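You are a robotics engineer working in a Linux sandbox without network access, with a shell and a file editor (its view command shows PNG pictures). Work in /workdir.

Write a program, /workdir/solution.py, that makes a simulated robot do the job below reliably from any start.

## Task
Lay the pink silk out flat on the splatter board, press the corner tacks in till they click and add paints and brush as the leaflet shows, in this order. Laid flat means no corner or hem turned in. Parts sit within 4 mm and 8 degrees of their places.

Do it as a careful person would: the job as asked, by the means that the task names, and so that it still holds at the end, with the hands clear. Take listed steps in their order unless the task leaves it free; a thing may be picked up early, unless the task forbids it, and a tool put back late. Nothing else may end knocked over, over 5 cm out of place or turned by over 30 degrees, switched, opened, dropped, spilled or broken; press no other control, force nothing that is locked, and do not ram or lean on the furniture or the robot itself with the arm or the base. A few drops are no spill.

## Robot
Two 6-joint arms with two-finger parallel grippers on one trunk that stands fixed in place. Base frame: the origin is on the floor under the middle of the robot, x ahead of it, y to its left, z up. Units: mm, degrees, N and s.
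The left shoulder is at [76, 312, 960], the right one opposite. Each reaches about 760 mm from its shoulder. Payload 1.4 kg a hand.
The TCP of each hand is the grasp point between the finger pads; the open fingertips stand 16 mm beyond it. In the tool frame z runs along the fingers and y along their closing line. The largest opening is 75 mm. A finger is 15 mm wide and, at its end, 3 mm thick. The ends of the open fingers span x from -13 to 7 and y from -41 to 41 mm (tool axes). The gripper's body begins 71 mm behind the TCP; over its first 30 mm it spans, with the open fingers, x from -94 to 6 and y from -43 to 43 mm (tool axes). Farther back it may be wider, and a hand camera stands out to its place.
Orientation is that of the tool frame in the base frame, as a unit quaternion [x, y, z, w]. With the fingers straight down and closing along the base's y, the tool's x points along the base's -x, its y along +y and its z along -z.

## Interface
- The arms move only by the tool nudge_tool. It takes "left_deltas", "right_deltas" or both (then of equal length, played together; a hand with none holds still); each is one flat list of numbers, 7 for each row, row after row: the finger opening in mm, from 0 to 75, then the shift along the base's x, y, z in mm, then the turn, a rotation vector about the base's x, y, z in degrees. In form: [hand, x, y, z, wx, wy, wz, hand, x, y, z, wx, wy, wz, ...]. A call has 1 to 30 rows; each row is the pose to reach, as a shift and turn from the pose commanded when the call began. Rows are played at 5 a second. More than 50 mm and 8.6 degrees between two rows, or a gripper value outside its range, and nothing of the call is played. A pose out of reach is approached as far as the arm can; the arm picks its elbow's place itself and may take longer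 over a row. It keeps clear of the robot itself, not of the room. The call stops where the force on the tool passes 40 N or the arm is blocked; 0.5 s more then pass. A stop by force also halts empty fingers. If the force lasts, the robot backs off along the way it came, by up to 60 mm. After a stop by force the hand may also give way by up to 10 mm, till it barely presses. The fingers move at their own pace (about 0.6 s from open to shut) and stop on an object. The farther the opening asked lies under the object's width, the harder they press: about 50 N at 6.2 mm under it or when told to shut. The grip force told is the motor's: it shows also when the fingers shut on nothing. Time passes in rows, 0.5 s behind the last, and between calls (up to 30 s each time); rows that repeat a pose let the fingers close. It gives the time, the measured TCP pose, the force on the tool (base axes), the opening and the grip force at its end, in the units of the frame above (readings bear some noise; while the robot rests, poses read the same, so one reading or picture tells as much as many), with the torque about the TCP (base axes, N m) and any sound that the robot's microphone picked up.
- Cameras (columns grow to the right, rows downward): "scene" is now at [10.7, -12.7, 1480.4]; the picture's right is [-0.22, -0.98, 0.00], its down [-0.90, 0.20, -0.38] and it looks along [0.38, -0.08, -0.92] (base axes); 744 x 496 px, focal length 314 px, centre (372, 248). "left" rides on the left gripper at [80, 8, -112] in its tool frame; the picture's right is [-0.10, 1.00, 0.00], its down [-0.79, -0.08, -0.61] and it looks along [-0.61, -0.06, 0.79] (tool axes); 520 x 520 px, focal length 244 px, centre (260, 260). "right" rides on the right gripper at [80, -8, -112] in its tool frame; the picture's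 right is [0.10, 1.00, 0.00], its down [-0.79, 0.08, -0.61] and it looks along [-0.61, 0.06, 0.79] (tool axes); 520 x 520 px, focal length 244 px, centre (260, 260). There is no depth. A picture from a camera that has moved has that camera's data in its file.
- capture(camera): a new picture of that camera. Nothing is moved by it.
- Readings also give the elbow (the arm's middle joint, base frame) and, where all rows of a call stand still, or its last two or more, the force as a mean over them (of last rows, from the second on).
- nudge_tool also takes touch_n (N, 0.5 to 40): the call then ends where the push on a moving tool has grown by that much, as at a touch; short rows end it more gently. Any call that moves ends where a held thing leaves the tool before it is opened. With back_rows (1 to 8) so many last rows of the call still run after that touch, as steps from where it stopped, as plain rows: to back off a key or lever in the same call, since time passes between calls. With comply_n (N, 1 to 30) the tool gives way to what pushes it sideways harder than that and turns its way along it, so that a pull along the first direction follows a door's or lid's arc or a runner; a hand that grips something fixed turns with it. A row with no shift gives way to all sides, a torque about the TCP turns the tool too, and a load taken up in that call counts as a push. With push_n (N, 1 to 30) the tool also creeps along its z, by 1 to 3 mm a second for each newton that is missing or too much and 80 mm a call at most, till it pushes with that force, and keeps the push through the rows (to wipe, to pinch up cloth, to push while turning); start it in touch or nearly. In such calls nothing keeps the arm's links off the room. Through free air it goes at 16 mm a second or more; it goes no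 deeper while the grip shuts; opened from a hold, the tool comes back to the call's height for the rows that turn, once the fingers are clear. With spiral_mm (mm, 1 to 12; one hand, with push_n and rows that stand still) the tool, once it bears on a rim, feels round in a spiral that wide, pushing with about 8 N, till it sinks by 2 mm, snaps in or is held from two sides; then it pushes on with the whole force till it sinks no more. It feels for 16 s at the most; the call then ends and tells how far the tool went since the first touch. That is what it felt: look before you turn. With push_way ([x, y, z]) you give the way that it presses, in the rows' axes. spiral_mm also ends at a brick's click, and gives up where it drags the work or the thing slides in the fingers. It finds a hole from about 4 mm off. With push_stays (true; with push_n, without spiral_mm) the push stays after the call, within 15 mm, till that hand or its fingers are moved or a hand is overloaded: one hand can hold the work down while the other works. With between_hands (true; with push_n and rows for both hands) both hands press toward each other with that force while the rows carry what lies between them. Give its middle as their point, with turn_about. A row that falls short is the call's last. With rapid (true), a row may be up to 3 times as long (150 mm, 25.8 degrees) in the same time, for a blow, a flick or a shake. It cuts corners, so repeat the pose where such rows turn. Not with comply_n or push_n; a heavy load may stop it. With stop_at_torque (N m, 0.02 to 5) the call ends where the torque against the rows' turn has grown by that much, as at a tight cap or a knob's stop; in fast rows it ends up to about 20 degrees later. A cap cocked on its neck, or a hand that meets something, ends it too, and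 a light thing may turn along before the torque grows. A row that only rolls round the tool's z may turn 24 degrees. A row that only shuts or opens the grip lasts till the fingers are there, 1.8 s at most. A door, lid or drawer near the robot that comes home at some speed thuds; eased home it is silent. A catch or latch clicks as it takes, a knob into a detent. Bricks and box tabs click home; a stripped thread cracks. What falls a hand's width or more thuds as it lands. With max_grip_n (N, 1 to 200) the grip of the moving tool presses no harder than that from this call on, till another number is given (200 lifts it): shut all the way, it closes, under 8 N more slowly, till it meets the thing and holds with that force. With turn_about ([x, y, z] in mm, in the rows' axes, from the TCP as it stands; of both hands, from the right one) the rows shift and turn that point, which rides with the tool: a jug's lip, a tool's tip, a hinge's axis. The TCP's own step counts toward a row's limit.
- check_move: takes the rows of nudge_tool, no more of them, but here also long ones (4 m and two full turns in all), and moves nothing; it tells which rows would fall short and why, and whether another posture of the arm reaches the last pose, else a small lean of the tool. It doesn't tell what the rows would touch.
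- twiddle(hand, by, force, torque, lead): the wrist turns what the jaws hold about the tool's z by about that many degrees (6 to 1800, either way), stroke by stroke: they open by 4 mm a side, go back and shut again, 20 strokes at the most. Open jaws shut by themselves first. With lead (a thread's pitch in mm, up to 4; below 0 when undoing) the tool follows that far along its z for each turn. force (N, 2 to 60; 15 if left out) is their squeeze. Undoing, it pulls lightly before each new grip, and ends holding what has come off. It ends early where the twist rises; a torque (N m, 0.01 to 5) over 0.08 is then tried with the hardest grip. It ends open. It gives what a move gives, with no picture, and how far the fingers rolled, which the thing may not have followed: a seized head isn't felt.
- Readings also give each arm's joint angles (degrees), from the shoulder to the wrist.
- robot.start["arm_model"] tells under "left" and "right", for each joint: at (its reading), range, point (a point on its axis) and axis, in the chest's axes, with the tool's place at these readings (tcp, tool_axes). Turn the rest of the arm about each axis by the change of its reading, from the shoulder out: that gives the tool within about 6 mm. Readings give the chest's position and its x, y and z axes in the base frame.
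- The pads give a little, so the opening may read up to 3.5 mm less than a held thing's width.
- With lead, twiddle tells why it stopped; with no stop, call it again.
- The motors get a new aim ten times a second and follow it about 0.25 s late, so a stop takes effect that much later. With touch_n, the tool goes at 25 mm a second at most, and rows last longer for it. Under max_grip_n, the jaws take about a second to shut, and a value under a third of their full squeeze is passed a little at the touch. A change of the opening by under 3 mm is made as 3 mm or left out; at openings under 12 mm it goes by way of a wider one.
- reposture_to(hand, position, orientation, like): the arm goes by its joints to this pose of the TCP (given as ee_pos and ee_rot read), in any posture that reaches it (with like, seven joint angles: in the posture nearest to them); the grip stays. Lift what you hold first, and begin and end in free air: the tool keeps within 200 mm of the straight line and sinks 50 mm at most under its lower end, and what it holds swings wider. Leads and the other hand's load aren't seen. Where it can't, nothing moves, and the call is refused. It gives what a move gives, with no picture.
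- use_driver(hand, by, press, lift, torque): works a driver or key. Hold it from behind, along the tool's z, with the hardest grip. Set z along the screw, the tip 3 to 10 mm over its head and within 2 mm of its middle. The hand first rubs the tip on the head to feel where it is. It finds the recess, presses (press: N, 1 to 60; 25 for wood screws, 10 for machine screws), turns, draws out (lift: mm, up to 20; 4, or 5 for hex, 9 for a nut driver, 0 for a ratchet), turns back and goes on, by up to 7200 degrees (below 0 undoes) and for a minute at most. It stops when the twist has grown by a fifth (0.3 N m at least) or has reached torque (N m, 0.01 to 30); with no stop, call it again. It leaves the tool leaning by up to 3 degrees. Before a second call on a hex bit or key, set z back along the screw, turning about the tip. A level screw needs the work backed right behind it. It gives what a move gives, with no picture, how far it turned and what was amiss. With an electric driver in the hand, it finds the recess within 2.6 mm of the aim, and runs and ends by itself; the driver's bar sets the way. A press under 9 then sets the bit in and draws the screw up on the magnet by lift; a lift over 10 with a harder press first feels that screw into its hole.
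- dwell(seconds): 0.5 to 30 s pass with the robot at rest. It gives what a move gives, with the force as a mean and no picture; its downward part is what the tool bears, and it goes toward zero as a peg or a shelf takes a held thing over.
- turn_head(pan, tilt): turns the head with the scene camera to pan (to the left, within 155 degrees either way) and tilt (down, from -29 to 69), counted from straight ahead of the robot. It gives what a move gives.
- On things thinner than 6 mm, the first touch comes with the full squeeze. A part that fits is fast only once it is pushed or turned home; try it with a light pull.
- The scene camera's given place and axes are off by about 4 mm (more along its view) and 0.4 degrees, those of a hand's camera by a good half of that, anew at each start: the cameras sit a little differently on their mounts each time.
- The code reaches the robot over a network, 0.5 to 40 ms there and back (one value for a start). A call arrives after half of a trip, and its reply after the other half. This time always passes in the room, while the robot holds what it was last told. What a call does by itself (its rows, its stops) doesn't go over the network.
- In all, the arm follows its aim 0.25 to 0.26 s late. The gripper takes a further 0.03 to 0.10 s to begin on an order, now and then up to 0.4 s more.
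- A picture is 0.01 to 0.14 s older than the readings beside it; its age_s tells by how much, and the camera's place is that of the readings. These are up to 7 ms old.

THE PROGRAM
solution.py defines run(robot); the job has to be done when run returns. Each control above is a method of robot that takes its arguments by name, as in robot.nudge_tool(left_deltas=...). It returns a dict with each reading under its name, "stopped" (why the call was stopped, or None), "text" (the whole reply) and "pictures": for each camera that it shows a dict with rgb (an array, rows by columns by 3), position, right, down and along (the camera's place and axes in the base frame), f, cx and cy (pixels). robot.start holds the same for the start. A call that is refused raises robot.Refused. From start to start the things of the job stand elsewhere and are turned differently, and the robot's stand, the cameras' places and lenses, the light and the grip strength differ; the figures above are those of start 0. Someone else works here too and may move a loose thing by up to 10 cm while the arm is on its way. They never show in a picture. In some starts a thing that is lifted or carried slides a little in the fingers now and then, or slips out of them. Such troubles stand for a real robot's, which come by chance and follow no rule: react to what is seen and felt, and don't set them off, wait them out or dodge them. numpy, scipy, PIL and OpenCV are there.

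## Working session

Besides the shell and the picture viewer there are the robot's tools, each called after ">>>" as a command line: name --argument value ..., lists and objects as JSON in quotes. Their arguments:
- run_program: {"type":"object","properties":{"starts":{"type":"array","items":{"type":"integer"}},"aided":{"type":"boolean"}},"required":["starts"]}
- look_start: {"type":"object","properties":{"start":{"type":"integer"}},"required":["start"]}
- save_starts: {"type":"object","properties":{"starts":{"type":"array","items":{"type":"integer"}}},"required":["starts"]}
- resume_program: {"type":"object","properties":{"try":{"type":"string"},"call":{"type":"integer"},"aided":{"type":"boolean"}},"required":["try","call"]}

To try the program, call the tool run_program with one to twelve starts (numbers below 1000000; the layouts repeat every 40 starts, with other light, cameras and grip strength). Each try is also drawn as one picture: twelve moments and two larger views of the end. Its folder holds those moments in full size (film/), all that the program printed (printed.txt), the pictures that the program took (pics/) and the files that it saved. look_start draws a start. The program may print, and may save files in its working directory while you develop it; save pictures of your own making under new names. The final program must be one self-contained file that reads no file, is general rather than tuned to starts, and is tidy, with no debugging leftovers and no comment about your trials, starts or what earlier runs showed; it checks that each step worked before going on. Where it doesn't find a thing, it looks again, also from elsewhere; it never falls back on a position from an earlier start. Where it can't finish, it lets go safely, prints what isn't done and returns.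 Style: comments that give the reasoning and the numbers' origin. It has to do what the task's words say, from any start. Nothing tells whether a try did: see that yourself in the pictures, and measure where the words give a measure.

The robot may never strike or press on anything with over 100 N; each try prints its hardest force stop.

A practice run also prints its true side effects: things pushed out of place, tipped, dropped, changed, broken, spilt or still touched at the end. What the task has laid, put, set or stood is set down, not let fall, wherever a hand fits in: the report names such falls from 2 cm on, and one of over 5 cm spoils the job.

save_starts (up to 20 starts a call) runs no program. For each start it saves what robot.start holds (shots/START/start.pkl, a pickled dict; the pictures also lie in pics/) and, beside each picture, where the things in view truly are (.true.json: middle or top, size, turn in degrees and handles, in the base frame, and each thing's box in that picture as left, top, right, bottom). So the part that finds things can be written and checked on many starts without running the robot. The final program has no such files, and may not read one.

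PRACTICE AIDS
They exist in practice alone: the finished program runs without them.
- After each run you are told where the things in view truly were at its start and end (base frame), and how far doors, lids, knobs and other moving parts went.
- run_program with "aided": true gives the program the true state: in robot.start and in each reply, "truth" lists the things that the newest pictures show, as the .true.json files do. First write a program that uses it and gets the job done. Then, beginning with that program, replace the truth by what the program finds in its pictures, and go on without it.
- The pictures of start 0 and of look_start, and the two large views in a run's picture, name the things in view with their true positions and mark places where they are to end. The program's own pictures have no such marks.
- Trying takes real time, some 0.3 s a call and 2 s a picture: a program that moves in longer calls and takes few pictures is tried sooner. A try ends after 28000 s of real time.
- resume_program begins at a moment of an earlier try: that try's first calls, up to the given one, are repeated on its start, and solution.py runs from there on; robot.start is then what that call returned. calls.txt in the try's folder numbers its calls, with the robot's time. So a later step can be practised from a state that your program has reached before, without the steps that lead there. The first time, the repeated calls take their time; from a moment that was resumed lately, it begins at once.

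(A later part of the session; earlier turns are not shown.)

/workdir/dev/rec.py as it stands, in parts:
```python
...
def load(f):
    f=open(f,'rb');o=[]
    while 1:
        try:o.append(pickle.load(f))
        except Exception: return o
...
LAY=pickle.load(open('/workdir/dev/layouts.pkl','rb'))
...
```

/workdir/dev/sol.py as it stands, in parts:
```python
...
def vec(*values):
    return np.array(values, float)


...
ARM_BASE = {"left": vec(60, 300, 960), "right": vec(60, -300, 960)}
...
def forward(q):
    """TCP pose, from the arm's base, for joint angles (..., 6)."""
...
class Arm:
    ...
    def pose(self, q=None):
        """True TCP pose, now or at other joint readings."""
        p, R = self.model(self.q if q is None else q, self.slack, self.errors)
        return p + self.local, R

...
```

```bash
cd /workdir; for r in runs/041*; do echo "$r $(cat $r/printed.txt | tail -1)"; grep -i 'trouble' $r/out.txt | cut -c1-120; done; grep -n 'yellow\|plan\|TROUBLE' runs/041_start78/out.txt | tail -45 | cut -c1-170
```

```text
runs/041_start117 
[321 492s] TROUBLE the tack is no longer where it was
runs/041_start185 
runs/041_start60 
runs/041_start61 
[334 529s] TROUBLE the tack is no longer where it was
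[490 889s] TROUBLE the tack sticks in its block
[612 1063s] TROUBLE no loose tack is to be seen
[673 1173s] TROUBLE the tack is not properly in the fingers
runs/041_start67 
[211 326s] TROUBLE the tack is no longer where it was
runs/041_start71 
runs/041_start72 
[502 708s] TROUBLE out of the left arm's reach
[507 713s] TROUBLE out of the left arm's reach
runs/041_start74 
[255 380s] TROUBLE the tack is no longer where it was
runs/041_start76 
runs/041_start78 
[540 704s] TROUBLE the left hand has no room to handle the yellow pot
[594 793s] TROUBLE out of the left arm's reach
[634 872s] TROUBLE out of the left arm's reach
[674 949s] TROUBLE out of the left arm's reach
[722 1035s] TROUBLE out of the left arm's reach
[763 1114s] TROUBLE out of the left arm's reach
[804 1192s] TROUBLE the left arm was stopped
[844 1273s] TROUBLE the left arm was stopped
[887 1351s] TROUBLE out of the left arm's reach
runs/041_start79 
[468 665s] TROUBLE the red pot is no longer where it was
runs/041_start90 
159:[670 940s] plan 27.9 left 55.0 [  0. 288.   0.] [0. 0. 1.]
160:[674 949s] before pick <yellow pot [277.7 334.1  -0.8] tilt 2@-22 q0.94 err [ 6.7 -0.9 -0.8] t0> [ 4.9 -0.9 -0.5]
161:[674 949s] TROUBLE out of the left arm's reach
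169:[704 1000s] seated <yellow pot [-119.   198.     9.5] tilt 0@0 q0.00 err [-390.  -137.     9.5] t0>
170:[704 1000s] seated <yellow pot [-121.5  198.8   -2.2] tilt 1@71 q0.35 err [-392.5 -136.2   -2.2] t0>
171:[704 1000s] seat checked yellow pot 2 False
173:[704 1000s] found <yellow pot [270.5 334.5   0.3] tilt 0@-142 q0.71 err [-0.5 -0.5  0.3] t0>
175:[710 1021s] examined 2 <yellow pot [271.7 335.2  -0.6] tilt 0@-72 q0.97 err [ 0.7  0.2 -0.6] t0> [ 1.1  0.7 -0.9]
176:[710 1021s] plan 32.03 left 55.0 [  0. 288.   0.] [0. 0. 1.]
177:[717 1032s] before pick <yellow pot [276.2 334.6  -0.9] tilt 0@-133 q0.88 err [ 5.2 -0.4 -0.9] t0> [ 4.7 -0.6 -0.2]
178:[722 1035s] before pick <yellow pot [278.9 334.3  -1.3] tilt 3@-21 q0.88 err [ 7.9 -0.7 -1.3] t0> [ 1.7 -0.  -0.4]
179:[722 1035s] TROUBLE out of the left arm's reach
187:[752 1082s] seated <yellow pot [-119.   198.     9.5] tilt 0@0 q0.00 err [-390.  -137.     9.5] t0>
188:[752 1082s] seated <yellow pot [-120.8  199.2   -2.6] tilt 0@-158 q0.32 err [-391.8 -135.8   -2.6] t0>
189:[752 1082s] seat checked yellow pot 2 False
191:[752 1082s] found <yellow pot [270.4 334.8  -0.1] tilt 0@-140 q0.95 err [-0.6 -0.2 -0.1] t0>
193:[758 1105s] examined 2 <yellow pot [271.9 335.   -0.7] tilt 0@-44 q0.96 err [ 0.9  0.  -0.7] t0> [ 1.4  0.3 -0.6]
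194:[758 1105s] plan 36.2 left 55.0 [ 24. 348.   0.] [0. 0. 1.]
195:[763 1114s] before pick <yellow pot [279.1 334.1  -0.5] tilt 1@-25 q0.94 err [ 8.1 -0.9 -0.5] t0> [ 6.9 -0.7  0.2]
196:[763 1114s] TROUBLE out of the left arm's reach
204:[793 1160s] seated <yellow pot [-119.   198.     9.5] tilt 0@0 q0.00 err [-390.  -137.     9.5] t0>
205:[793 1160s] seated <yellow pot [-121.1  199.6   -2.4] tilt 1@156 q0.42 err [-392.1 -135.4   -2.4] t0>
206:[793 1160s] seat checked yellow pot 2 False
208:[793 1160s] found <yellow pot [270.5 334.9  -0.3] tilt 0@-149 q0.96 err [-0.5 -0.1 -0.3] t0>
210:[799 1182s] examined 2 <yellow pot [270.  335.1   0.1] tilt 0@-98 q0.85 err [-1.   0.1  0.1] t0> [-0.5  0.3  0.5]
211:[799 1182s] plan 39.73 left 55.0 [  0. 288.   0.] [0. 0. 1.]
212:[802 1190s] before pick <yellow pot [275.  334.3  -0.6] tilt 2@-21 q0.94 err [ 4.  -0.7 -0.6] t0> [ 4.4 -0.7 -0.8]
214:[804 1192s] TROUBLE the left arm was stopped
224:[833 1243s] seated <yellow pot [-119.   198.     9.5] tilt 0@0 q0.00 err [-390.  -137.     9.5] t0>
225:[833 1243s] seated <yellow pot [-120.6  199.5   -2.8] tilt 0@149 q0.37 err [-391.6 -135.5   -2.8] t0>
226:[833 1243s] seat checked yellow pot 2 False
228:[833 1243s] found <yellow pot [270.3 334.3   1.5] tilt 0@-136 q0.90 err [-0.7 -0.7  1.5] t0>
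230:[839 1264s] examined 2 <yellow pot [271.4 334.6  -0.5] tilt 0@-116 q0.96 err [ 0.4 -0.4 -0.5] t0> [ 1.1  0.3 -2. ]
231:[839 1264s] plan 43.82 left 55.0 [  0. 288.   0.] [0. 0. 1.]
232:[842 1271s] before pick <yellow pot [276.2 334.3  -1. ] tilt 2@-18 q0.98 err [ 5.2 -0.7 -1. ] t0> [ 4.2 -0.3 -0.5]
234:[844 1273s] TROUBLE the left arm was stopped
243:[874 1319s] seated <yellow pot [-119.   198.     9.5] tilt 0@0 q0.00 err [-390.  -137.     9.5] t0>
244:[874 1319s] seated <yellow pot [-120.5  199.5   -3. ] tilt 0@-116 q0.34 err [-391.5 -135.5   -3. ] t0>
245:[874 1319s] seat checked yellow pot 2 False
247:[874 1319s] found <yellow pot [270.6 334.5  -0.1] tilt 0@-131 q0.99 err [-0.4 -0.5 -0.1] t0>
249:[880 1342s] examined 2 <yellow pot [271.9 334.7  -1. ] tilt 0@-95 q0.99 err [ 0.9 -0.3 -1. ] t0> [ 1.2  0.2 -0.9]
250:[880 1342s] plan 48.06 left 55.0 [ 24. 324.   0.] [0. 0. 1.]
251:[887 1351s] before pick <yellow pot [279.9 333.3  -0.2] tilt 1@-35 q0.95 err [ 8.9 -1.7 -0.2] t0> [ 7.7 -1.3  0.8]
252:[887 1351s] TROUBLE out of the left arm's reach
253:Stopped, as out of the left arm's reach. Not done: yellow pot, brush.
```

```bash
cd /workdir; sed -n 118,158p runs/041_start78/out.txt | grep -v 'seated\|found <\(tack\|brush\)' | cut -c1-170; grep -n 'stopped\|\] [A-Za-z]* .*out of reach' runs/041_start78/out.txt | cut -c1-300; cat dev/src/10_geometry.py | sed -n '/^# -.*arm/,$p'; sed -n 1,70p dev/src/30_parts.py
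```

```text
[580 766s] seat checked yellow pot 2 False
[580 766s] found <yellow pot [271.8 335.    0.2] tilt 0@-136 q0.86 err [ 0.8 -0.   0.2] t0>
[582 777s] silk lack [ 2.1 -0.8] short [ 0.8  1.   0.6 -1.2 -0.2 -2.  -0.1  1. ] miss 3.0 T[[125 123 0] [122 -125 0] [-125 -122 0] [-121 126 1]] 1.0 top5
[586 786s] examined 2 <yellow pot [271.8 334.8  -2.1] tilt 0@104 q0.97 err [ 0.8 -0.2 -2.1] t0> [-0.  -0.2 -2.3]
[586 786s] plan 13.78 left 55.0 [-119.   198.     9.5] [0. 0. 1.]
[591 792s] before pick <yellow pot [278.2 334.1  -1.4] tilt 1@155 q0.95 err [ 7.2 -0.9 -1.4] t0> [ 6.6 -0.7  0.6]
[594 793s] before pick <yellow pot [280.1 333.4  -2.4] tilt 6@-10 q0.91 err [ 9.1 -1.6 -2.4] t0> [-0.2 -0.2 -0.9]
[594 793s] TROUBLE out of the left arm's reach
[624 840s] seat checked yellow pot 2 False
[624 840s] found <yellow pot [270.7 334.5   0.2] tilt 0@-172 q0.99 err [-0.3 -0.5  0.2] t0>
[626 854s] silk lack [ 1.9 -1. ] short [ 0.8  1.   0.6 -1.1 -0.1 -2.  -0.1  0.9] miss 3.0 T[[125 123 0] [122 -125 0] [-125 -122 0] [-121 126 1]] 1.0 top5
[630 863s] examined 2 <yellow pot [271.7 335.   -0.5] tilt 0@-76 q0.96 err [ 0.7 -0.  -0.5] t0> [ 1.   0.4 -0.8]
[630 863s] plan 21.78 left 55.0 [-119.   198.     9.5] [0. 0. 1.]
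[634 872s] before pick <yellow pot [277.3 334.6  -1. ] tilt 2@-24 q0.95 err [ 6.3 -0.4 -1. ] t0> [ 5.  -0.1 -0.5]
[634 872s] TROUBLE out of the left arm's reach
[664 918s] seat checked yellow pot 2 False
[664 918s] found <yellow pot [270.9 334.6   0.1] tilt 0@-159 q0.99 err [-0.1 -0.4  0.1] t0>
[666 931s] silk lack [ 1.5 -1.4] short [ 0.7  1.   0.6 -1.1 -0.1 -1.9 -0.1  0.9] miss 3.0 T[[125 123 0] [122 -125 0] [-125 -122 0] [-121 126 1]] 1.0 top5
[670 940s] examined 2 <yellow pot [272.2 335.   -0.3] tilt 1@-109 q0.85 err [ 1.2  0.  -0.3] t0> [ 1.3  0.5 -0.4]
213:  [804] stopped in row 1 (left hand): the arm was blocked (hand on something outside); the commanded pose is now the measured one stopped in row 1 (left hand): the arm was blocked (hand on something outside); the commanded pose is now the measured one
214:[804 1192s] TROUBLE the left arm was stopped
215:  [805] stopped in row 2 (left hand): the arm was blocked (hand on something outside); the commanded pose is now the measured one stopped in row 2 (left hand): the arm was blocked (hand on something outside); the commanded pose is now the measured one
216:  [808] stopped in row 3 (left hand): the arm was blocked (hand on something outside); the commanded pose is now the measured one stopped in row 3 (left hand): the arm was blocked (hand on something outside); the commanded pose is now the measured one
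233:  [844] stopped in row 1 (left hand): the arm was blocked (hand on something outside); the commanded pose is now the measured one stopped in row 1 (left hand): the arm was blocked (hand on something outside); the commanded pose is now the measured one
234:[844 1273s] TROUBLE the left arm was stopped
235:  [845] stopped in row 2 (left hand): the arm was blocked; the commanded pose is now the measured one stopped in row 2 (left hand): the arm was blocked; the commanded pose is now the measured one
# ---------------------------------------------------------- the small parts
# Tacks, pots and brush are all turned shapes. A part's place is that of its
# foot (the pin's point, the pot's bottom, the handle's end) with its axis.

class Shape:
    """Convex pieces, each a list of (radius, height) circles; `label` spans heights of another colour.

    The fingers always close across the axis. Each hold gives the height at which they do, how far past the TCP
    that point sits, the width there, the angles that they may make with the axis, and how poor a hold it is.
    """

    def __init__(self, pieces, length, holds, label=(0, 0)):
        circle = heading(np.arange(0, 360, 12))
        self.pieces = [np.vstack([r * circle + z * UP for r, z in piece]) for piece in pieces]
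        self.points = np.vstack(self.pieces + [0 * UP])
        self.radius, self.length, self.holds, self.label = self.points[:, 0].max(), length, holds, label


ANY_LEAN = range(-135, 136, 5)
# A tack is held by its head, at angles that keep its disc off the fingers; by the disc only to set it up.
# The very ends of the fingers hold less well, but get at a part that lies low.
TACK = Shape([[(18.7, 13.3), (18.7, 14.9), (7, 18.5)], [(6.2, 17), (6.2, 35)], [(8.3, 35.3), (8.3, 39.2)]], 39,
             [(37, 6, 16.6, range(-70, 116, 5), 0), (37, 11.5, 16.6, range(-80, 121, 10), 12),
              (14, 9, 37.4, ANY_LEAN[::2], 15), (14, 12, 37.4, ANY_LEAN[::2], 25)])
TACK_TILTS = (35, 113)
POT = Shape([[(17.5, 0.5), (18, 40)]], 40, [(29, 4, 36, ANY_LEAN, 0), (31, 11, 36, ANY_LEAN, 0.7)], label=(5, 27))
# The brush is held between the notches of its rest, at angles that keep its ends off the palm.
BRUSH = Shape([[(5, 0), (6, 2), (6, 112), (4.7, 136)]], 162,
              [(height, 12, 12, [lean for lean in ANY_LEAN if abs(lean) > 40], 0) for height in (60, 75, 90)],
              label=(108, 140))


class Part:
    def __init__(self, shape, colour, foot, axis=UP):
        self.shape, self.colour, self.foot, self.axis = shape, colour, foot, axis
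        self.quality = 0.0

    @property
    def name(self):
        return {TACK: "tack", POT: self.colour + " pot", BRUSH: "brush"}[self.shape]

    @property
    def centre(self):
        return self.foot + self.axis * self.shape.length / 2

    @property
    def stuck(self):
        return self.foot[2] < TABLE - 8

    @property
    def girth(self):
        """For a part in the tool frame: its width between the fingers."""
        return min(self.shape.holds, key=lambda hold: norm(self.foot + hold[0] * self.axis - hold[1] * UP))[2]

    @property
    def pieces(self):
        return [self.foot + piece @ frame_about(self.axis).T for piece in self.shape.pieces]

    def at(self, foot, axis=UP):
        return Part(self.shape, self.colour, foot, axis)

    def moved(self, p, R):
        """From a frame with this pose into the outer one."""
        return self.at(p + R @ self.foot, R @ self.axis)

    def seen_from(self, p, R):
        return self.at((self.foot - p) @ R, self.axis @ R)

    def resting(self, centre, axis, level):
        """With its middle over this place and its lowest point on this level."""
```

View /workdir/runs/041_start78/film.png

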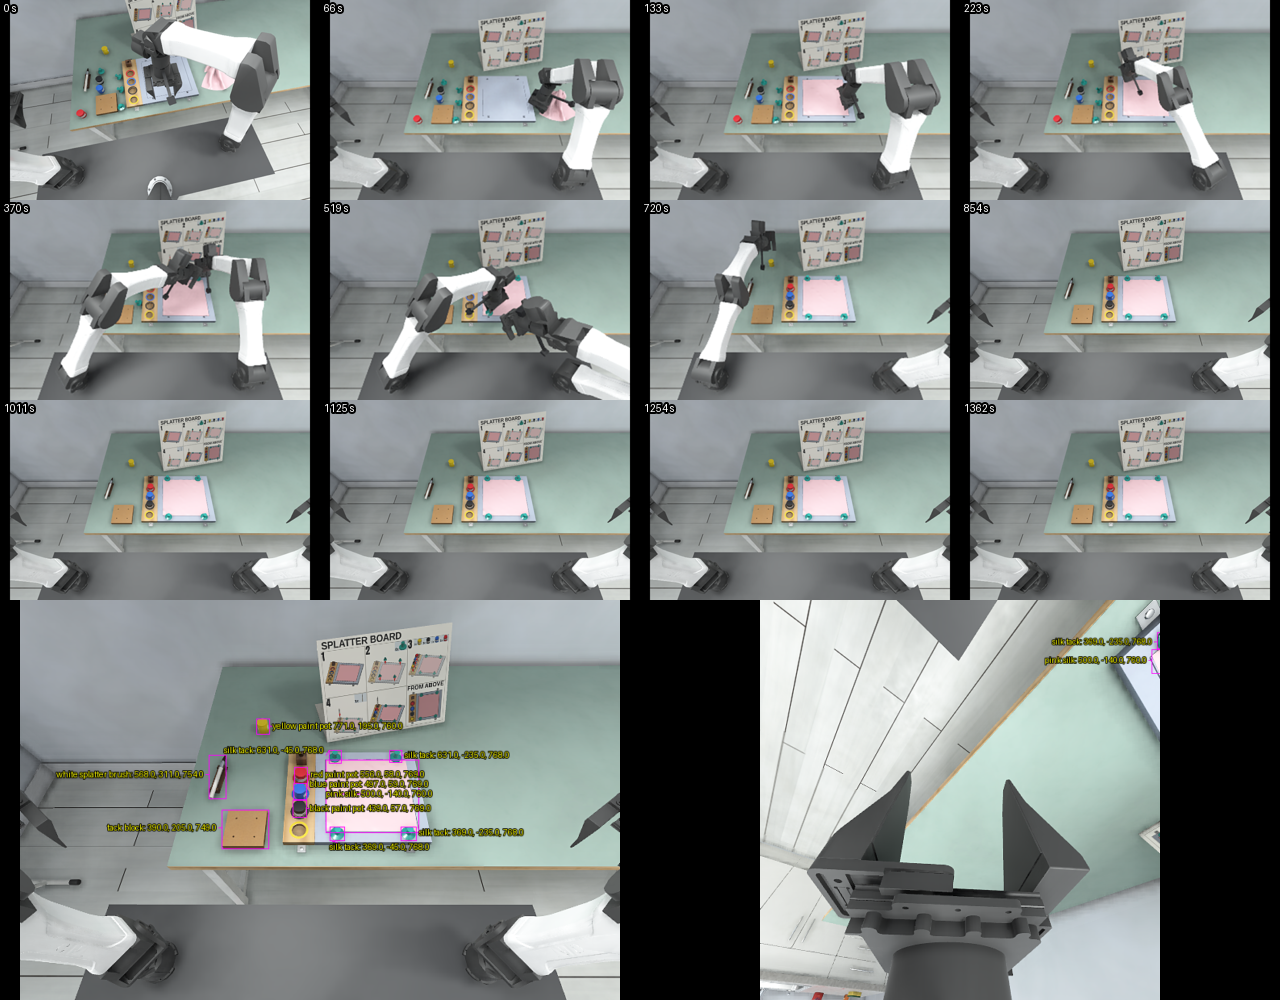

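```bash
cd /workdir; sed -n 100,118p runs/041_start78/out.txt | grep -v 'seated' | cut -c1-170; sed -n '/^ARM_BASE/,$p' dev/src/10_geometry.py; sed -n '/    def plan/,$p' dev/src/50_room.py | tail -32; cat dev/t_plan.py | head -40; cat dev/rec.py
```

```text
[503 665s] held <black pot [-60.2 195.4  60.3] tilt 0@-144 q0.91 err [-0.2  0.4 -0.7] t0> 34.9 2
[506 667s] held <black pot [-59.4 195.7  32.2] tilt 2@-116 q1.00 err [ 0.6 -0.3 -0.8] t0> 34.9 2
[515 675s] down [ 0.3 -0.4 -1.3] [ 0.  -0.3  2. ] <black pot [-60.7 197.7   8.2] tilt 0@-49 q0.00 err [ 0.3 -0.3 -0.8] t2>
[526 691s] examined 2 <yellow pot [263.9 334.1  -0.8] tilt 0@-97 q0.96 err [ 0.9  0.1 -0.8] t0> [ 0.8  0.2 -0.5]
[526 691s] plan 5.33 left 55.0 [-119.   198.     9.5] [0. 0. 1.]
[529 694s] before pick <yellow pot [268.2 334.9  -1. ] tilt 1@-26 q0.94 err [ 5.2  0.9 -1. ] t0> [ 3.9  1.  -0.2]
[532 696s] before pick <yellow pot [274.4 332.6   0.6] tilt 1@35 q0.91 err [11.4 -1.4  0.6] t0> [ 6.4 -2.7  1.6]
[538 702s] gripped 34.9 [ -7.2   1.8 -15.4] <yellow pot [274.4 332.6   0.6] tilt 1@35 q0.99 err [12.4 -3.4 -2.4] t0>
[540 704s] TROUBLE the left hand has no room to handle the yellow pot
ARM_BASE = {"left": vec(60, 300, 960), "right": vec(60, -300, 960)}
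SHOULDER_OUT, UPPER_ARM, FOREARM, WRIST_LINK = 20.0, 264.0, 252.24, 74.0
FOREARM_KINK = 13.76
WRIST_TO_TCP = vec(44, 0, 166.3)
# The elbow's low end is not its stop: nearly stretched, the arm cannot be steered.
JOINT_LOW = vec(-120, -60, 24, -88, -88, -118)
JOINT_HIGH = vec(120, 118, 165, 88, 88, 118)


def link_angles(q):
    """Forward lean from the upright of upper arm, forearm and wrist link."""
    return q[..., 1], q[..., 1] + q[..., 2] - FOREARM_KINK, q[..., 1] + q[..., 2] + q[..., 3]


def forward(q):
    """TCP pose, from the arm's base, for joint angles (..., 6)."""
    a, b, c = link_angles(q)
    out = SHOULDER_OUT + UPPER_ARM * sin(a) + FOREARM * sin(b) + WRIST_LINK * sin(c)
    up = UPPER_ARM * cos(a) + FOREARM * cos(b) + WRIST_LINK * cos(c)
    wrist = np.stack([out * cos(q[..., 0]), out * sin(q[..., 0]), up], -1)
    R = rot("z", q[..., 0]) @ rot("y", c - 180) @ rot("x", q[..., 4]) @ rot("z", q[..., 5]) @ FINGERS_DOWN
    return wrist + R @ WRIST_TO_TCP, R


def backward(p, R):
    """Joint angles for TCP poses, elbow up. Out of reach, the elbow is under its limit."""
    wrist = p - R @ WRIST_TO_TCP
    swing = bearing(wrist)
    M = rot("z", -swing) @ R @ FINGERS_DOWN
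    pitch = atan2(M[..., 0, 2], M[..., 2, 2]) + 180
    yaw = np.degrees(np.arcsin(np.clip(-M[..., 1, 2], -1, 1)))
    out = norm(wrist[..., :2]) - SHOULDER_OUT - WRIST_LINK * sin(pitch)
    up = wrist[..., 2] - WRIST_LINK * cos(pitch)
    spread = (out ** 2 + up ** 2 - UPPER_ARM ** 2 - FOREARM ** 2) / (2 * UPPER_ARM * FOREARM)
    bend = np.degrees(np.arccos(np.clip(spread, -1, 1)))
    shoulder = atan2(out, up) - atan2(FOREARM * sin(bend), UPPER_ARM + FOREARM * cos(bend))
    elbow = bend + FOREARM_KINK
    return np.stack([swing, shoulder, elbow, pitch - shoulder - elbow, yaw, atan2(M[..., 1, 0], M[..., 1, 1])], -1)


def levers(q):
    """The torque (N m) that each joint needs for one newton at the TCP along x, y and z."""
    p = forward(q + np.vstack([np.zeros(6), np.eye(6) * 0.01]))[0]
    return (p[1:] - p[0]) / np.radians(0.01) / 1000


def joint_room(q):
    """Degrees left to the nearest joint limit."""
    return np.minimum(q - JOINT_LOW, JOINT_HIGH - q).min(-1)


def gravity_load(q):
    """Rough share of the arm's weight that bends each joint: its lever, scaled to about 1."""
    a, b, c = link_angles(q)
    hand = (WRIST_LINK + 60 * cos(q[..., 4])) * sin(c)
    fore = FOREARM * sin(b) + hand / 2
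    return np.stack([0 * a, (1.3 * UPPER_ARM * sin(a) + fore) / 500, fore / 250, hand / 100, sin(q[..., 4]), 0 * a], -1)


            # The nearer hand is better kept free to hold the block down.
            take += [3 * REGRIP * (arm is self.nearer(part)) for arm in arms]
        options = [(take + put, goal)]
        for hand in self.arms if (take + put).min() > 3 * REGRIP else []:
            own = np.where([arm is hand for arm in arms], take, np.inf)
            for stop in self.stopovers(part, hand) if own.min() < np.inf else []:
                # Leaning fingers meet the table just before the thin brush does, which is near enough to let it go.
                first = rate(stop, own, 2.5 * (part.shape is BRUSH))
                if first.min() < np.inf:
                    # Where the goal is still out of reach from there, a further stopover may lead on.
                    options.append((first + REGRIP + min(rate(stop, put).min(), 200), stop))
        costs, place = min(options, key=lambda option: option[0].min())
        return costs.min(), arms[costs.argmin()], holds[costs.argmin()], place

    def viewpoints(self, arm, aim, distance, yaw=0, lean=10, roll=0):
        """Joint angles from which the hand's camera sees the aim; first those about as far off and turned as wished."""
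        toward = bearing(aim - arm.base)
        choices = grid(np.arange(-90, 91, 15) + toward, np.arange(-34, 76, 8), np.arange(-60, 61, 30) + roll,
                       (0, 80, 160))
        R, farther = tool(*choices.T[:3]), choices[:, 3]
        sight = apply(R, CLEAR_SIGHT)
        q = arm.joints(aim - R @ arm.mount - (distance + farther)[:, None] * sight, R)
        cost = norm(rotvec(R @ tool(toward + yaw, lean, roll).T)) + 100 / (abs(joint_room(q)) + 1) + farther / 6
        # A line of sight that grazes the robot's plate loses the near side of the table behind it.
        passing = self.plate.distance(aim - vec(110, 130, 150)[:, None, None] * sight).min(0)
        cost += 1.5 * np.maximum(70 - passing, 0)
        q = q[np.argsort(cost)]
        q = q[joint_room(q) > 2][:600]
        # Looking needs no tight spots.
        return q[np.min(self.clearance(arm, q, WIDE_OPEN), 0) > 35] if len(q) else q


import sys,time;sys.path.insert(0,'/workdir/dev')
import rec,sol,pickle,cv2
from sol import *
class L:pass
AX=pickle.load(open('/workdir/dev/tackaxes.pkl','rb'));ERR=pickle.load(open('/workdir/dev/errs.pkl','rb'))
def make(k,v):
    B,T=rec.LAY[k];l=L();l.reply=pickle.load(open(f'/workdir/shots/{k}/start.pkl','rb'))
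    arms=[Arm(l,n) for n in HANDS]
    for j,a in enumerate(arms):
        a.base=a.base-B;a.errors=ERR[(k+5*j)%12].copy()
        q=backward(vec(230,a.side*280,780)-ARM_BASE[a.name],tool(0,-10,0));a.errors[SEAT]-=a.pose(q)[0]+B-(230+2,a.side*280,780+2)
    room=Room(arms);room.mask(v);room.chart([v])
    for a in arms:a.q=PARKED[a.name]
    for t in T:
        n=t['name']
        if 'centre' not in t:continue
        c=vec(*t['centre'])-B
        if 'pot' in n:room.loose.append(Part(POT,n.split()[0],c-20*UP))
        if n=='silk tack':ax=sin(t['tilt'])*heading(AX.get((k,tuple(t['centre'])),0))+cos(t['tilt'])*UP;room.loose.append(Part(TACK,'teal',c-19.5*ax,ax))
        if 'white' in n:ax=heading(t['yaw']+90);room.loose.append(Part(BRUSH,'white',c-81*ax,ax));room.note_rest(room.loose[-1])
        if 'block' in n:room.seen=room.block;room.block=[Solid(c,(55,55,9),rot('z',t['yaw']))]
    room.to_leaflet=np.float32(Solid((400,40-50*(k in(17,32)),0),(215,210,500)).distance(WORK_AREA.points))
    return room
def rebare(room):
    X=WORK_AREA.points;room.bare=WORK_AREA.depth((X[...,2]<0)&(X[...,0]>-212)&(X[...,1]<525)&(room.to_leaflet>0)&(np.min([o.distance(X+5*UP) for o in room.block+room.rest+[p.solid() for p in room.loose]],0)>5))
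if __name__=='__main__':
  for k,v in rec.scenes([int(a) for a in sys.argv[1:]] or range(40)):
    room=make(k,v);s='';t0=time.time();rebare(room)
    for goal in GOALS:
        parts=[p for p in room.loose if p.name==goal.name]
        if not parts: s+=' |none';continue
        part=parts[0] if len(parts)==1 else min(parts,key=lambda p:room.plan(p,goal)[0])
        s+=' |'+part.colour[:3]*(part.shape is not TACK)
        for leg in range(3):
            c,arm,held,to=room.plan(part,goal)
            if c==np.inf:s+=f' XXXX{(part.centre+rec.LAY[k][0])[:2].round()}';break
            s+=f' {arm.name[0]}{atan2(-held.axis[0],-held.axis[2]):.0f}'+'D'*(held.girth==37.4)+(f'({c:.0f})' if leg==0 else '')
            room.loose.remove(part);part=to;room.loose.append(part)
            if to is goal:break
        room.loose.remove(part);room.placed.append(goal)
"""Recorder for practice runs: wraps the robot, logs to out.txt, pickles views."""
import sys,pickle,time,traceback,numpy as np
np.set_printoptions(precision=1,suppress=True,linewidth=200)
import sol
class Rec:
    def __init__(s,robot):
        s._r=robot;s.start=robot.start;s.Refused=robot.Refused;s.n=0;s.truth=robot.start.get('truth');s.f=open('replies.pkl','wb');s.t=0
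        pickle.dump((0,'start',{},robot.start),s.f)
    def __getattr__(s,name):
        def f(**kw):
            s.n+=1
            r=getattr(s._r,name)(**kw);s.truth=r.get('truth',s.truth);s.t=r.get('t',s.t)
            pickle.dump((s.n,name,kw,r),s.f);s.f.flush()
            if name!='check_move':
                odd=[l for l in r['text'].split('\n') if not l.startswith(('stops so far','t:','left_','right_','chest','head','taken','left joints','right joints'))]
                if odd or r['stopped']: print(f'  [{s.n}]',r['stopped'],'|'.join(odd)[:260])
            return r
        return f
def tsilk():
    s=[t for t in R.truth or [] if t['name']=='pink silk']
    return f"T{(np.array(s[0]['own_corners'])-R.B).round().astype(int).tolist()} {s[0]['lies_open']} top{s[0]['top_z']-760:.0f}".replace(', ',' ') if s else ''
def fmt(x):
    if isinstance(x,sol.Assembly):snap(x);return ''
    if isinstance(x,sol.Silk):
        m=x.miss
        if m<15:return f"lack {x.lacks[:2]} short {x.shortfalls.ravel()} miss {m:.1f} "+tsilk()
        return f'lack {x.lacks[:2].round()} '+tsilk()
    if isinstance(x,sol.Part):
        s=f'<{x.name} {x.centre} tilt {sol.angle_between(x.axis,sol.UP):.0f}@{sol.bearing(x.axis):.0f} q{x.quality:.2f}'
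        T=[t for t in R.truth or [] if x.name.split()[-1]==t['name'].split()[-1] and (x.shape is not sol.POT or x.colour in t['name'])]
        if T:
            t=min(T,key=lambda t:sol.norm(t['centre']-R.B-x.centre));s+=f" err {x.centre-(t['centre']-R.B)} t{t['tilt']}"
        return s+'>'
    return round(float(x),2) if isinstance(x,(float,np.floating)) else x
def start(robot):
    global R
    sys.stdout=open('out.txt','w',buffering=1);R=Rec(robot)
    import os
    R.k=int(os.getcwd().split('start')[-1].split('_')[0]);R.B=LAY[R.k%40][0]
    sol.log=lambda *a:print(f'[{R.n} {R.t:.0f}s]',*[fmt(x) for x in a])
    init=sol.Robot.__init__
    def ini(s,r):init(s,r);R.rob=s
    sol.Robot.__init__=ini
    def show(t,*arms):
        for a in arms:R.capture(camera=a.name)
        R.capture(camera='scene');sol.log(t,tsilk(),*[a.force for a in arms])
    sol.show=show
    ov=sol.Robot.overview
    def o(s):
        v=ov(s);v.n=R.n;pickle.dump(dict(n=R.n,cam='scene',p=v.p,R=v.R,free=np.packbits(v.free>0),gain=v.gain,truth=R.truth),vf);vf.flush();return v
    sol.Robot.overview=o
    vf=open('views.pkl','wb');look=sol.Arm.look
    def lk(s,*a,**k):
        n=len(s.sightings);v=look(s,*a,**k);v.n=R.n
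        pickle.dump(dict(n=R.n,cam=s.name,p=v.p,R=v.R,free=np.packbits(v.free>0),tcp=s.pose(),width=s.width,board=len(s.sightings)>n,local=s.local,gain=v.gain,held=s.held and (s.held.foot,s.held.axis),truth=R.truth),vf);vf.flush();return v
    sol.Arm.look=lk
    return R
sol.Shape.__reduce__=lambda s:{id(sol.TACK):'TACK',id(sol.POT):'POT',id(sol.BRUSH):'BRUSH'}[id(s)]
sol.Link.__getstate__=lambda s:dict(s.__dict__,robot=None)
def snap(o):
    pickle.dump(o,open(f'snap{R.n}.pkl','wb'))
def restore(run,n,robot=None):
    o=pickle.load(open(f'/workdir/runs/{run}/snap{n}.pkl','rb'))
    if robot:o.robot.link.robot=robot;robot.n=n
    return o
def load(f):
    f=open(f,'rb');o=[]
    while 1:
        try:o.append(pickle.load(f))
        except Exception: return o
def views(d):
    rep={r[0]:r[3] for r in load(d+'/replies.pkl')};o={}
    for x in load(d+'/views.pkl'):
        v=sol.View(rep[x['n']]['pictures'][x['cam']],x['p'],x['R']);v.free=np.unpackbits(x['free'])[:v.free.size].reshape(v.free.shape).astype('f4');v.x=x;v.gain=x.get('gain',v.gain);v.n=x['n'];v.solids=solids(int(d.split('start')[-1].split('_')[0]));o[x['n']]=v
    return o
def old():
    o={}
    for k,(rgb,f,c,p,R,free,b) in pickle.load(open('/workdir/dev/old_views.pkl','rb')).items():
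        v=sol.View(dict(rgb=rgb,f=f,cx=c[0],cy=c[1]),p,R);v.free=np.unpackbits(free)[:v.free.size].reshape(v.free.shape).astype('f4');v.board=b;o[k]=v
    return o
LAY=pickle.load(open('/workdir/dev/layouts.pkl','rb'))
def zoom(v,c,mm=35,px=380):
    """virtual camera looking at c, up is up; returns View"""
    import cv2
    z=sol.unit(c-v.p);x=sol.unit(np.cross(z,sol.UP));d=sol.norm(c-v.p)
    w=sol.View(dict(rgb=np.zeros((px,px,3),'u1'),f=px/2/mm*d,cx=px/2,cy=px/2),v.p,np.column_stack([x,np.cross(z,x),z]))
    uv=v.project(w.p+100*w.rays(sol.grid(range(px),range(px))[:,::-1])).reshape(px,px,2).astype('f4')
    w.rgb=cv2.remap(v.rgb,uv[...,0],uv[...,1],cv2.INTER_CUBIC);return w
def sheet(name,ims,cols):
    import cv2
    h=max(i.shape[0] for i in ims);w=max(i.shape[1] for i in ims);m=np.zeros(((len(ims)+cols-1)//cols*h,min(cols,len(ims))*w,3),'u1')
    for k,i in enumerate(ims):m[k//cols*h:k//cols*h+i.shape[0],k%cols*w:k%cols*w+i.shape[1]]=i
    cv2.imwrite(f'/workdir/v/{name}.png',m[...,::-1])
def scenes(ks=range(40)):
    SV=pickle.load(open('/workdir/dev/scene_poses.pkl','rb'))
    for k in ks:
        v=sol.View(pickle.load(open(f'/workdir/shots/{k}/start.pkl','rb'))['pictures']['scene'],*SV[k][:2]);v.balance(None);v.solids=solids(k);yield k,v
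def draw(v,part,mm=35,px=200,text=''):
    import cv2
    w=zoom(v,part.centre,mm,px)
    for u in w.project(part.contour(v)[0]):cv2.circle(w.rgb,tuple(np.round(u).astype(int)),0 if px<250 else 1,(255,0,255),-1)
    cv2.putText(w.rgb,text,(3,12),0,.4,(255,0,0));return w.rgb

def solids(k):
    B,T=LAY[k%40];t=[t for t in T if 'block' in t['name']][0];S=sol.Solid
    return [S((0,0,-520),(2000,2000,500)),S((0,42.6,-50),(154.8,197.4,50)),S((119,198,15),[15]*3),S(t['centre']-B,(55,55,9),sol.rot('z',t['yaw']))]
```

```bash
cd /workdir; cat dev/calls.py; python3 dev/calls.py 041_start78 526 546 left yellow; python3 dev/calls.py 041_start78 586 595 left yellow;  python3 dev/calls.py 041_start78 799 809 left yellow
```

```text
"""calls.py run a b [hand] [thing]: compact list of calls"""
import sys,rec,numpy as np
run,a,b=sys.argv[1],int(sys.argv[2]),int(sys.argv[3]);hand=sys.argv[4] if len(sys.argv)>4 else 'left';thing=sys.argv[5] if len(sys.argv)>5 else 'tack'
B=rec.LAY[int(run.split('start')[-1])%40][0]
import pickle
f=open(f'/workdir/runs/{run}/replies.pkl','rb')
while 1:
    try:n,name,kw,r=pickle.load(f)
    except Exception:break
    if a<=n<=b and hand+'_ee_pos' in r:
        p=np.array(r[hand+'_ee_pos'])-B
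        T=[t for t in r.get('truth',[]) if t['name'].endswith(thing)]
        t=min(T,key=lambda t:np.linalg.norm(t['centre']-B-p)) if T else None
        d=kw.get(hand+'_deltas')
        print(n,name[:5],f"{r['t']:.1f}",len(d)//7 if d else '',np.array(d[-7:]) if d else '',p,np.array(r[hand+'_ft_force']),r[hand+'_gripper_width'],t and (t['centre']-B,t['tilt']),'STOP' if r['stopped'] else '')
528 nudge 694.4 8 [ 55.   55.   -1.4 -25.2  24.6  -8.8 -25.3] [253.8 328.3  81.9] [-1.5 -0.1  0.4] 54.7 None 
530 nudge 695.2 1 [ 55.    1.3   6.6 -30.8   1.1   2.4   0.9] [257.2 331.6  56.6] [-4.5  0.   0.8] 54.7 None 
531 nudge 695.9 1 [55.   0.8  1.9 -2.3 -0.5  0.3  0.7] [258.1 333.1  54. ] [-5.4  1.2  0.6] 54.7 None 
533 nudge 697.1 3 [ 55.    7.7  -2.7 -18.2  -1.6  -1.6  -0.4] [261.3 331.2  24.1] [-4.8  0.   0.7] 54.7 None 
534 nudge 697.9 1 [55.   2.   0.6 14.  -0.3 -0.3  0.2] [266.4 331.8  45.4] [-4.9  0.1  0.9] 54.7 None 
535 nudge 698.6 1 [ 55.   -6.3  -2.3 -20.1   1.2   1.6  -0.7] [261.3 330.2  24. ] [ 4.3 -0.8 -0.8] 54.7 None 
536 nudge 699.3 1 [55.   9.  -3.2 33.4 -0.8 -2.9  0.2] [265.7 329.3  46.9] [-1.8 -0.1 -0.9] 54.7 None 
537 nudge 700.0 1 [ 55.   -9.4   0.4 -34.3   0.3   2.9   0.1] [257.8 330.2  13.3] [ 3.9  0.  -1.9] 54.7 None 
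538 nudge 701.5 1 [0. 0. 0. 0. 0. 0. 0.] [256.5 330.   17.3] [-3.8 -0.4 -0.4] 34.9 None 
539 nudge 703.2 6 [ 0.   9.4 -2.7 53.1 -0.1 -3.1 -0.6] [264.8 328.1  56.6] [ 4.2 -1.2 -1.4] 34.9 None 
540 nudge 704.1 2 [ 0.  -1.8  4.4 28.3 -0.1  0.2  0.3] [262.5 329.   90. ] [-5.7  0.5 -0.9] 34.9 None 
541 nudge 705.1 2 [ 0.   0.1 -0.2  0.7  0.  -0.1 -0. ] [263.3 329.9  96.1] [-5.9  2.  -0.3] 34.9 None 
542 nudge 706.2 3 [ 0.  -2.   0.4  6.9  0.1  0.7 -0.1] [254.7 331.3  84.9] [-12.4   1.7  -1. ] 34.9 None 
543 nudge 707.1 2 [  0.  -12.8   0.1  34.7   0.    0.5  -0. ] [247.9 331.3 127.9] [ 6.2 -1.   0.5] 34.9 None 
544 nudge 708.5 4 [  0.   13.2   1.6 -59.9  -0.3  -0.6   0.3] [262.1 331.2  80.8] [-1.  -0.8 -0.2] 34.9 None 
545 nudge 709.8 4 [  0.   -4.7   3.3 -46.5   0.5   2.1   0.7] [256.3 333.   32.7] [-5.5 -0.2  1.2] 34.9 None 
546 nudge 711.1 4 [  0.    0.6  -0.1 -14.3   0.1  -0.1  -0.6] [260.3 332.6  27.9] [-0.5  0.2 -0.3] 34.9 None 
588 nudge 790.1 9 [ 55.   44.7  10.1 -72.3  22.6  -5.6 -31.1] [255.8 334.9  57.9] [-4.3  0.5  0.2] 54.7 None 
589 nudge 791.0 1 [55.   9.7  0.6 43.9 -0.1 -3.9  0.3] [259.5 336.2  74. ] [-3.3  0.2 -0.6] 54.7 None 
590 nudge 791.8 1 [55.  -4.7 -6.1 -4.7 -0.5  0.7  0.1] [259.7 333.3  82.3] [ 4.8 -1.2  0.4] 54.7 None 
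592 nudge 792.6 1 [ 55.    7.3  -2.  -38.7   0.5  -0.5  -0.4] [268.4 331.1  60.4] [-6.6  1.4 -0.6] 54.7 None 
593 nudge 793.4 1 [55.  -3.5 -0.7 -7.3 -0.1  1.6 -0.1] [266.  331.1  53.4] [ 1.2 -0.5  1.3] 54.7 None 
595 nudge 794.4 2 [55.  -0.1 -0.5 -0.  -0.1  0.  -0.2] [265.6 331.   53.2] [-4.9  1.1  0.8] 54.7 None 
801 nudge 1189.8 9 [ 55.   47.9   8.1 -28.   26.8 -11.4 -28.2] [258.4 334.7  85. ] [ 1.5 -0.1  1.5] 54.7 None 
803 nudge 1190.8 2 [ 55.    3.7   0.1 -31.1   0.2   3.2  -0.4] [263.6 333.   58.3] [-5.2  1.   0.1] 54.7 None 
804 nudge 1192.1 1 [55.   0.5  0.6 -3.1 -0.6  0.8  0.7] [274.9 330.7  86.2] [-11.3   2.2   3.8] 54.7 None STOP
805 nudge 1193.6 2 [55.  -0.1  0.2 -5.3 -0.5  0.3 -0.1] [247.2 334.8  15.5] [-1.4 -0.1 -2.2] 54.7 None STOP
806 nudge 1194.5 1 [73.7  0.   0.   0.   0.   0.   0. ] [251.8 333.7  22.5] [ 5.7 -1.7 -0.7] 73.8 None 
807 nudge 1195.4 2 [73.7  4.1 -0.8  1.7 -0.7 -0.8 -0.1] [257.7 332.8  35.6] [-4.3  0.   0.5] 73.8 None 
808 nudge 1197.0 3 [73.7  7.5 -1.  43.  -0.5 -2.4 -0.2] [247.5 334.   34.9] [-4.   1.2  0.3] 73.8 None STOP
809 nudge 1203.0 27 [  73.7 -536.7  308.4  223.2  -19.4   45.8   54.6] [-284.4  643.9  264.6] [0.7 1.4 0.4] 73.8 None 
```

```bash
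cd /workdir/dev; cat > joints.py <<'EOF'
"""joints.py run hand a-b ...: joint readings"""
import sys,rec,sol,pickle,numpy as np
run,hand=sys.argv[1:3];rs=[tuple(map(int,a.split('-'))) for a in sys.argv[3:]]
f=open(f'/workdir/runs/{run}/replies.pkl','rb')
while 1:
    try:n,name,kw,r=pickle.load(f)
    except Exception:break
    if n==0: print([(j.get('range')) for j in r['arm_model'][hand]['joints']] if 'joints' in r['arm_model'][hand] else r['arm_model'][hand].keys())
    if any(a<=n<=b for a,b in rs) and hand+'_joint angles' in r:
        d=kw.get(hand+'_deltas')
        print(n,np.array(r[hand+'_joint angles']),np.array(r[hand+'_ee_pos']),np.array(d[-6:]) if d else '',np.array(r[hand+'_elbow']))
EOF
python3 joints.py 041_start78 left 528-546 588-595 801-808
```

```text
dict_keys(['at', 'range', 'point', 'axis', 'slides', 'tcp', 'tool_axes'])
528 [10.3 71.4  0.  42.   7.4 96.8  7.8] [753.8 188.3 841.9] [ 55.   -1.4 -25.2  24.6  -8.8 -25.3] [ 326.1  252.  1043.9]
530 [10.1 76.5  0.  36.5  9.1 97.4  7.4] [757.2 191.6 816.6] [  1.3   6.6 -30.8   1.1   2.4   0.9] [ 332.2  250.9 1022. ]
531 [10.  78.   0.  33.5 11.2 97.7  7.5] [758.1 193.1 814. ] [ 0.8  1.9 -2.3 -0.5  0.3  0.7] [ 334.1  251.1 1015. ]
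533 [ 9.9 82.6  0.  31.5  8.2 96.8  8. ] [761.3 191.2 784.1] [  7.7  -2.7 -18.2  -1.6  -1.6  -0.4] [337.9 252.  993.9]
534 [ 9.7 81.7  0.  29.4 10.  96.7  8.6] [766.4 191.8 805.4] [ 2.   0.6 14.  -0.3 -0.3  0.2] [337.1 252.2 998. ]
535 [10.  83.3  0.  29.8  9.5 96.7  8.2] [761.3 190.2 784. ] [ -6.3  -2.3 -20.1   1.2   1.6  -0.7] [337.9 251.1 991. ]
536 [10.  81.4  0.  29.5 10.2 96.7  8.2] [765.7 189.3 806.9] [ 9.  -3.2 33.4 -0.8 -2.9  0.2] [337.  251.  999.2]
537 [10.  83.7  0.  30.8  9.  96.7  8.3] [757.8 190.2 773.3] [ -9.4   0.4 -34.3   0.3   2.9   0.1] [338.2 250.9 989. ]
538 [10.1 82.9  0.  31.2  9.8 96.8  8.4] [756.5 190.  777.3] [0. 0. 0. 0. 0. 0.] [337.8 250.7 993.1]
539 [10.1 81.1  0.  27.6 13.  96.8  8.2] [764.8 188.1 816.6] [ 9.4 -2.7 53.1 -0.1 -3.1 -0.6] [ 336.   251.1 1001.1]
540 [10.1 77.2  0.  27.8 16.5 96.8  8.2] [762.5 189.  850. ] [-1.8  4.4 28.3 -0.1  0.2  0.3] [ 333.   251.1 1017.8]
541 [10.  76.8  0.  27.6 16.8 96.7  8.2] [763.3 189.9 856.1] [ 0.1 -0.2  0.7  0.  -0.1 -0. ] [ 333.1  252.1 1019.9]
542 [10.  76.5  0.  28.7 19.  96.7  8.2] [754.7 191.3 844.9] [-2.   0.4  6.9  0.1  0.7 -0.1] [ 333.1  252.  1022.1]
543 [10.1 70.2  0.  31.9 21.4 96.7  8.2] [747.9 191.3 887.9] [-12.8   0.1  34.7   0.    0.5  -0. ] [ 324.2  253.  1048.9]
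544 [ 9.8 76.8  0.  30.8 14.  96.4  8.2] [762.1 191.2 840.8] [ 13.2   1.6 -59.9  -0.3  -0.6   0.3] [ 333.   253.  1020.2]
545 [ 9.9 80.8  0.  31.9 11.3 96.9  8.4] [756.3 193.  792.7] [ -4.7   3.3 -46.5   0.5   2.1   0.7] [ 336.1  252.  1002.2]
546 [ 9.8 82.   0.  31.4  9.2 96.8  8.2] [760.3 192.6 787.9] [  0.6  -0.1 -14.3   0.1  -0.1  -0.6] [337.2 252.1 997. ]
588 [ 8.7 76.1  0.  36.3 10.5 91.8  4.7] [755.8 194.9 817.9] [ 44.7  10.1 -72.3  22.6  -5.6 -31.1] [ 333.   257.9 1023. ]
589 [ 8.6 75.2  0.  35.3 11.2 91.7  4.1] [759.5 196.2 834. ] [ 9.7  0.6 43.9 -0.1 -3.9  0.3] [ 331.9  259.3 1027. ]
590 [ 8.8 74.1  0.  36.1 10.8 92.   4.5] [759.7 193.3 842.3] [-4.7 -6.1 -4.7 -0.5  0.7  0.1] [ 330.9  258.1 1032.1]
592 [ 9.  78.5  0.  33.8  6.9 92.1  4.3] [768.4 191.1 820.4] [  7.3  -2.  -38.7   0.5  -0.5  -0.4] [ 334.9  257.1 1012.9]
593 [ 8.9 79.3  0.  32.7  8.3 91.8  4.3] [766.  191.1 813.4] [-3.5 -0.7 -7.3 -0.1  1.6 -0.1] [ 336.   257.1 1008.9]
595 [ 8.9 79.2  0.  33.   8.3 91.8  4.3] [765.6 191.  813.2] [-0.1 -0.5 -0.  -0.1  0.  -0.2] [ 335.9  257.  1009.9]
801 [ 9.1 71.6  0.  41.5  6.6 93.2  4.1] [758.4 194.7 845. ] [ 47.9   8.1 -28.   26.8 -11.4 -28.2] [ 327.2  256.9 1043.1]
803 [ 9.  79.7  0.  29.6 12.5 92.4  3.8] [763.6 193.  818.3] [  3.7   0.1 -31.1   0.2   3.2  -0.4] [ 336.1  256.  1007.1]
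804 [ 8.9 80.2  0.  25.1 13.  92.2  4.3] [774.9 190.7 846.2] [ 0.5  0.6 -3.1 -0.6  0.8  0.7] [ 337.1  255.8 1005. ]
805 [ 8.9 82.5  0.  30.  15.  91.9  4.5] [747.2 194.8 775.5] [-0.1  0.2 -5.3 -0.5  0.3 -0.1] [337.9 256.9 995. ]
806 [ 8.9 83.   0.  28.1 15.2 91.9  4.5] [751.8 193.7 782.5] [0. 0. 0. 0. 0. 0.] [339.  256.1 992. ]
807 [ 8.8 82.1  0.  28.4 13.7 91.6  4.7] [757.7 192.8 795.6] [ 4.1 -0.8  1.7 -0.7 -0.8 -0.1] [338.1 257.  995.9]
808 [ 8.8 80.9  0.  28.6 17.9 91.4  4.7] [747.5 194.  794.9] [ 7.5 -1.  43.  -0.5 -2.4 -0.2] [ 337.   256.9 1002. ]
```

```bash
cd /workdir/dev; python3 - <<'EOF'
import rec,numpy as np
o=[]
for k,(B,T) in rec.LAY.items():
    for t in T:
        if 'centre' in t and ('pot' in t['name'] or t['name']=='silk tack' or 'white' in t['name']):
            o.append((round(float(np.hypot(t['centre'][0]-60,t['centre'][1]-300))),k,t['name'],t['centre'][:2]))
for x in sorted(o)[::-1][:14]:print(x)
EOF
python3 - <<'EOF'
import sys;sys.path.insert(0,'/workdir/dev')
import rec,sol,glob,pickle,numpy as np
for f in sorted(glob.glob('/workdir/runs/041*/snap*.pkl')):
    a=pickle.load(open(f,'rb'));print(f.split('/')[3],a.robot.left.errors[sol.ZERO],a.robot.left.errors[sol.SEAT], a.robot.left.base+rec.LAY[int(f.split('start')[1].split('/')[0])%40][0], a.robot.left.pose(sol.vec(0,80,35,10,0,0))[0]+rec.LAY[int(f.split('start')[1].split('/')[0])%40][0]-sol.forward(sol.vec(0,80,35,10,0,0))[0]-sol.ARM_BASE['left'])
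EOF
grep -h -B3 -A22 'no longer where' /workdir/runs/041_start{117,67,74,79,61}/out.txt | grep -B1 'no longer\|^XX' | cut -c1-150
```

```text
(711, 38, 'yellow paint pot', [763.0, 194.0])
(704, 14, 'yellow paint pot', [764.0, 307.0])
(687, 32, 'red paint pot', [708.0, 71.0])
(687, 7, 'silk tack', [731.0, 152.0])
(652, 28, 'silk tack', [708.0, 371.0])
(648, 4, 'blue paint pot', [707.0, 342.0])
(639, 20, 'red paint pot', [698.0, 334.0])
(637, 0, 'black paint pot', [697.0, 285.0])
(630, 4, 'silk tack', [674.0, 442.0])
(618, 30, 'yellow paint pot', [675.0, 237.0])
(611, 25, 'red paint pot', [663.0, 401.0])
(610, 3, 'blue paint pot', [670.0, 321.0])
(608, 18, 'black paint pot', [668.0, 290.0])
(599, 11, 'blue paint pot', [659.0, 291.0])
041_start117 [ 0.2 -0.1  0.1 -2.7  0.5 -0.6] [-15.   -0.4   0.1] [ 66.8 298.7 962.2] [-4.6 -2.   4.2]
041_start185 [-0.6  0.2 -0.3  0.5  1.7  3.1] [ 4.2 -1.7 -3.3] [ 58.9 302.5 962.9] [-1.1 -4.9 -3.7]
041_start60 [-0.2  0.3 -0.  -1.   1.7 -2.3] [-4.9 -1.6 -0.8] [ 61.8 298.1 960.1] [-2.9 -4.4  1.9]
041_start61 [ 0.3 -0.4  0.2 -0.1 -0.3  0.5] [-0.7 -5.4  7.2] [ 63.4 306.6 952.6] [-0.9 -1.7 -3.1]
041_start67 [-0.4 -0.1 -0.3  0.2  0.8 -0.8] [ 3.3 -1.9 -0.2] [ 57.2 299.9 959.4] [-2.9 -2.  -2.6]
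041_start71 [-0.5  0.3 -0.  -0.7  2.3 -3.1] [ 3.4 -9.2 -0.4] [ 56.3 304.8 961.9] [-1.4 -6.1  1.2]
041_start72 [ 0.1 -0.3 -0.3  0.  -0.7  2.2] [ 1.  -0.3  3.3] [ 60.  302.8 957.3] [-2.5  0.4 -3.7]
041_start74 [ 0.1 -0.1 -0.3  0.2 -0.   0.7] [ 0.6 -4.9  0.9] [ 60.3 304.8 958. ] [-1.9 -2.1 -3. ]
041_start76 [ 0.9 -0.1 -0.1  0.6 -2.8 -2.2] [ 4.4 -2.3  4.3] [ 61.  306.5 955.9] [-0.5  2.8 -6.9]
041_start78 [-0.2 -0.  -0.3  3.5  1.2 -1.8] [20.6 -1.6 -4.7] [ 53.9 300.4 962.5] [  1.   -0.1 -15.5]
041_start79 [ 0.4  0.2 -0.1  1.5 -1.3  0.4] [ 8.8 -0.7  3.3] [ 59.7 301.7 955.3] [ 0.   1.4 -9.1]
041_start90 [ 0.5  0.2 -0.7 -3.2 -1.6  1.8] [-20.9  -2.3   4.2] [ 64.5 305.5 955.2] [-7.8  2.7 11.3]
[321 492s] before pick <tack [110.8 253.2  -2.2] tilt 42@91 q0.29 err [-0.2  0.2  0.8] t41> [ 0.  -1.   0.3]
[321 492s] TROUBLE the tack is no longer where it was
--
[211 326s] before pick <tack [ -5.  349.3  -0.5] tilt 1@-166 q0.00 err [-43.   80.3   3.5] t114> [0. 0. 0.]
[211 326s] TROUBLE the tack is no longer where it was
--
[255 380s] before pick <tack [ 43.3 253.4  -2.7] tilt 41@91 q0.17 err [0.3 0.4 0.3] t41> [-0.2  0.1  0. ]
[255 380s] TROUBLE the tack is no longer where it was
--
[468 665s] before pick <red pot [ 12.9 320.2  -0.6] tilt 0@29 q0.00 err [-59.1  40.2  -0.6] t0> [0. 0. 0.]
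[468 665s] TROUBLE the red pot is no longer where it was
--
[334 529s] before pick <tack [ 33.3 518.2  -0.4] tilt 0@149 q0.07 err [-22.7  18.2   3.6] t112> [-4.2  0.8 -0.1]
[334 529s] TROUBLE the tack is no longer where it was
```

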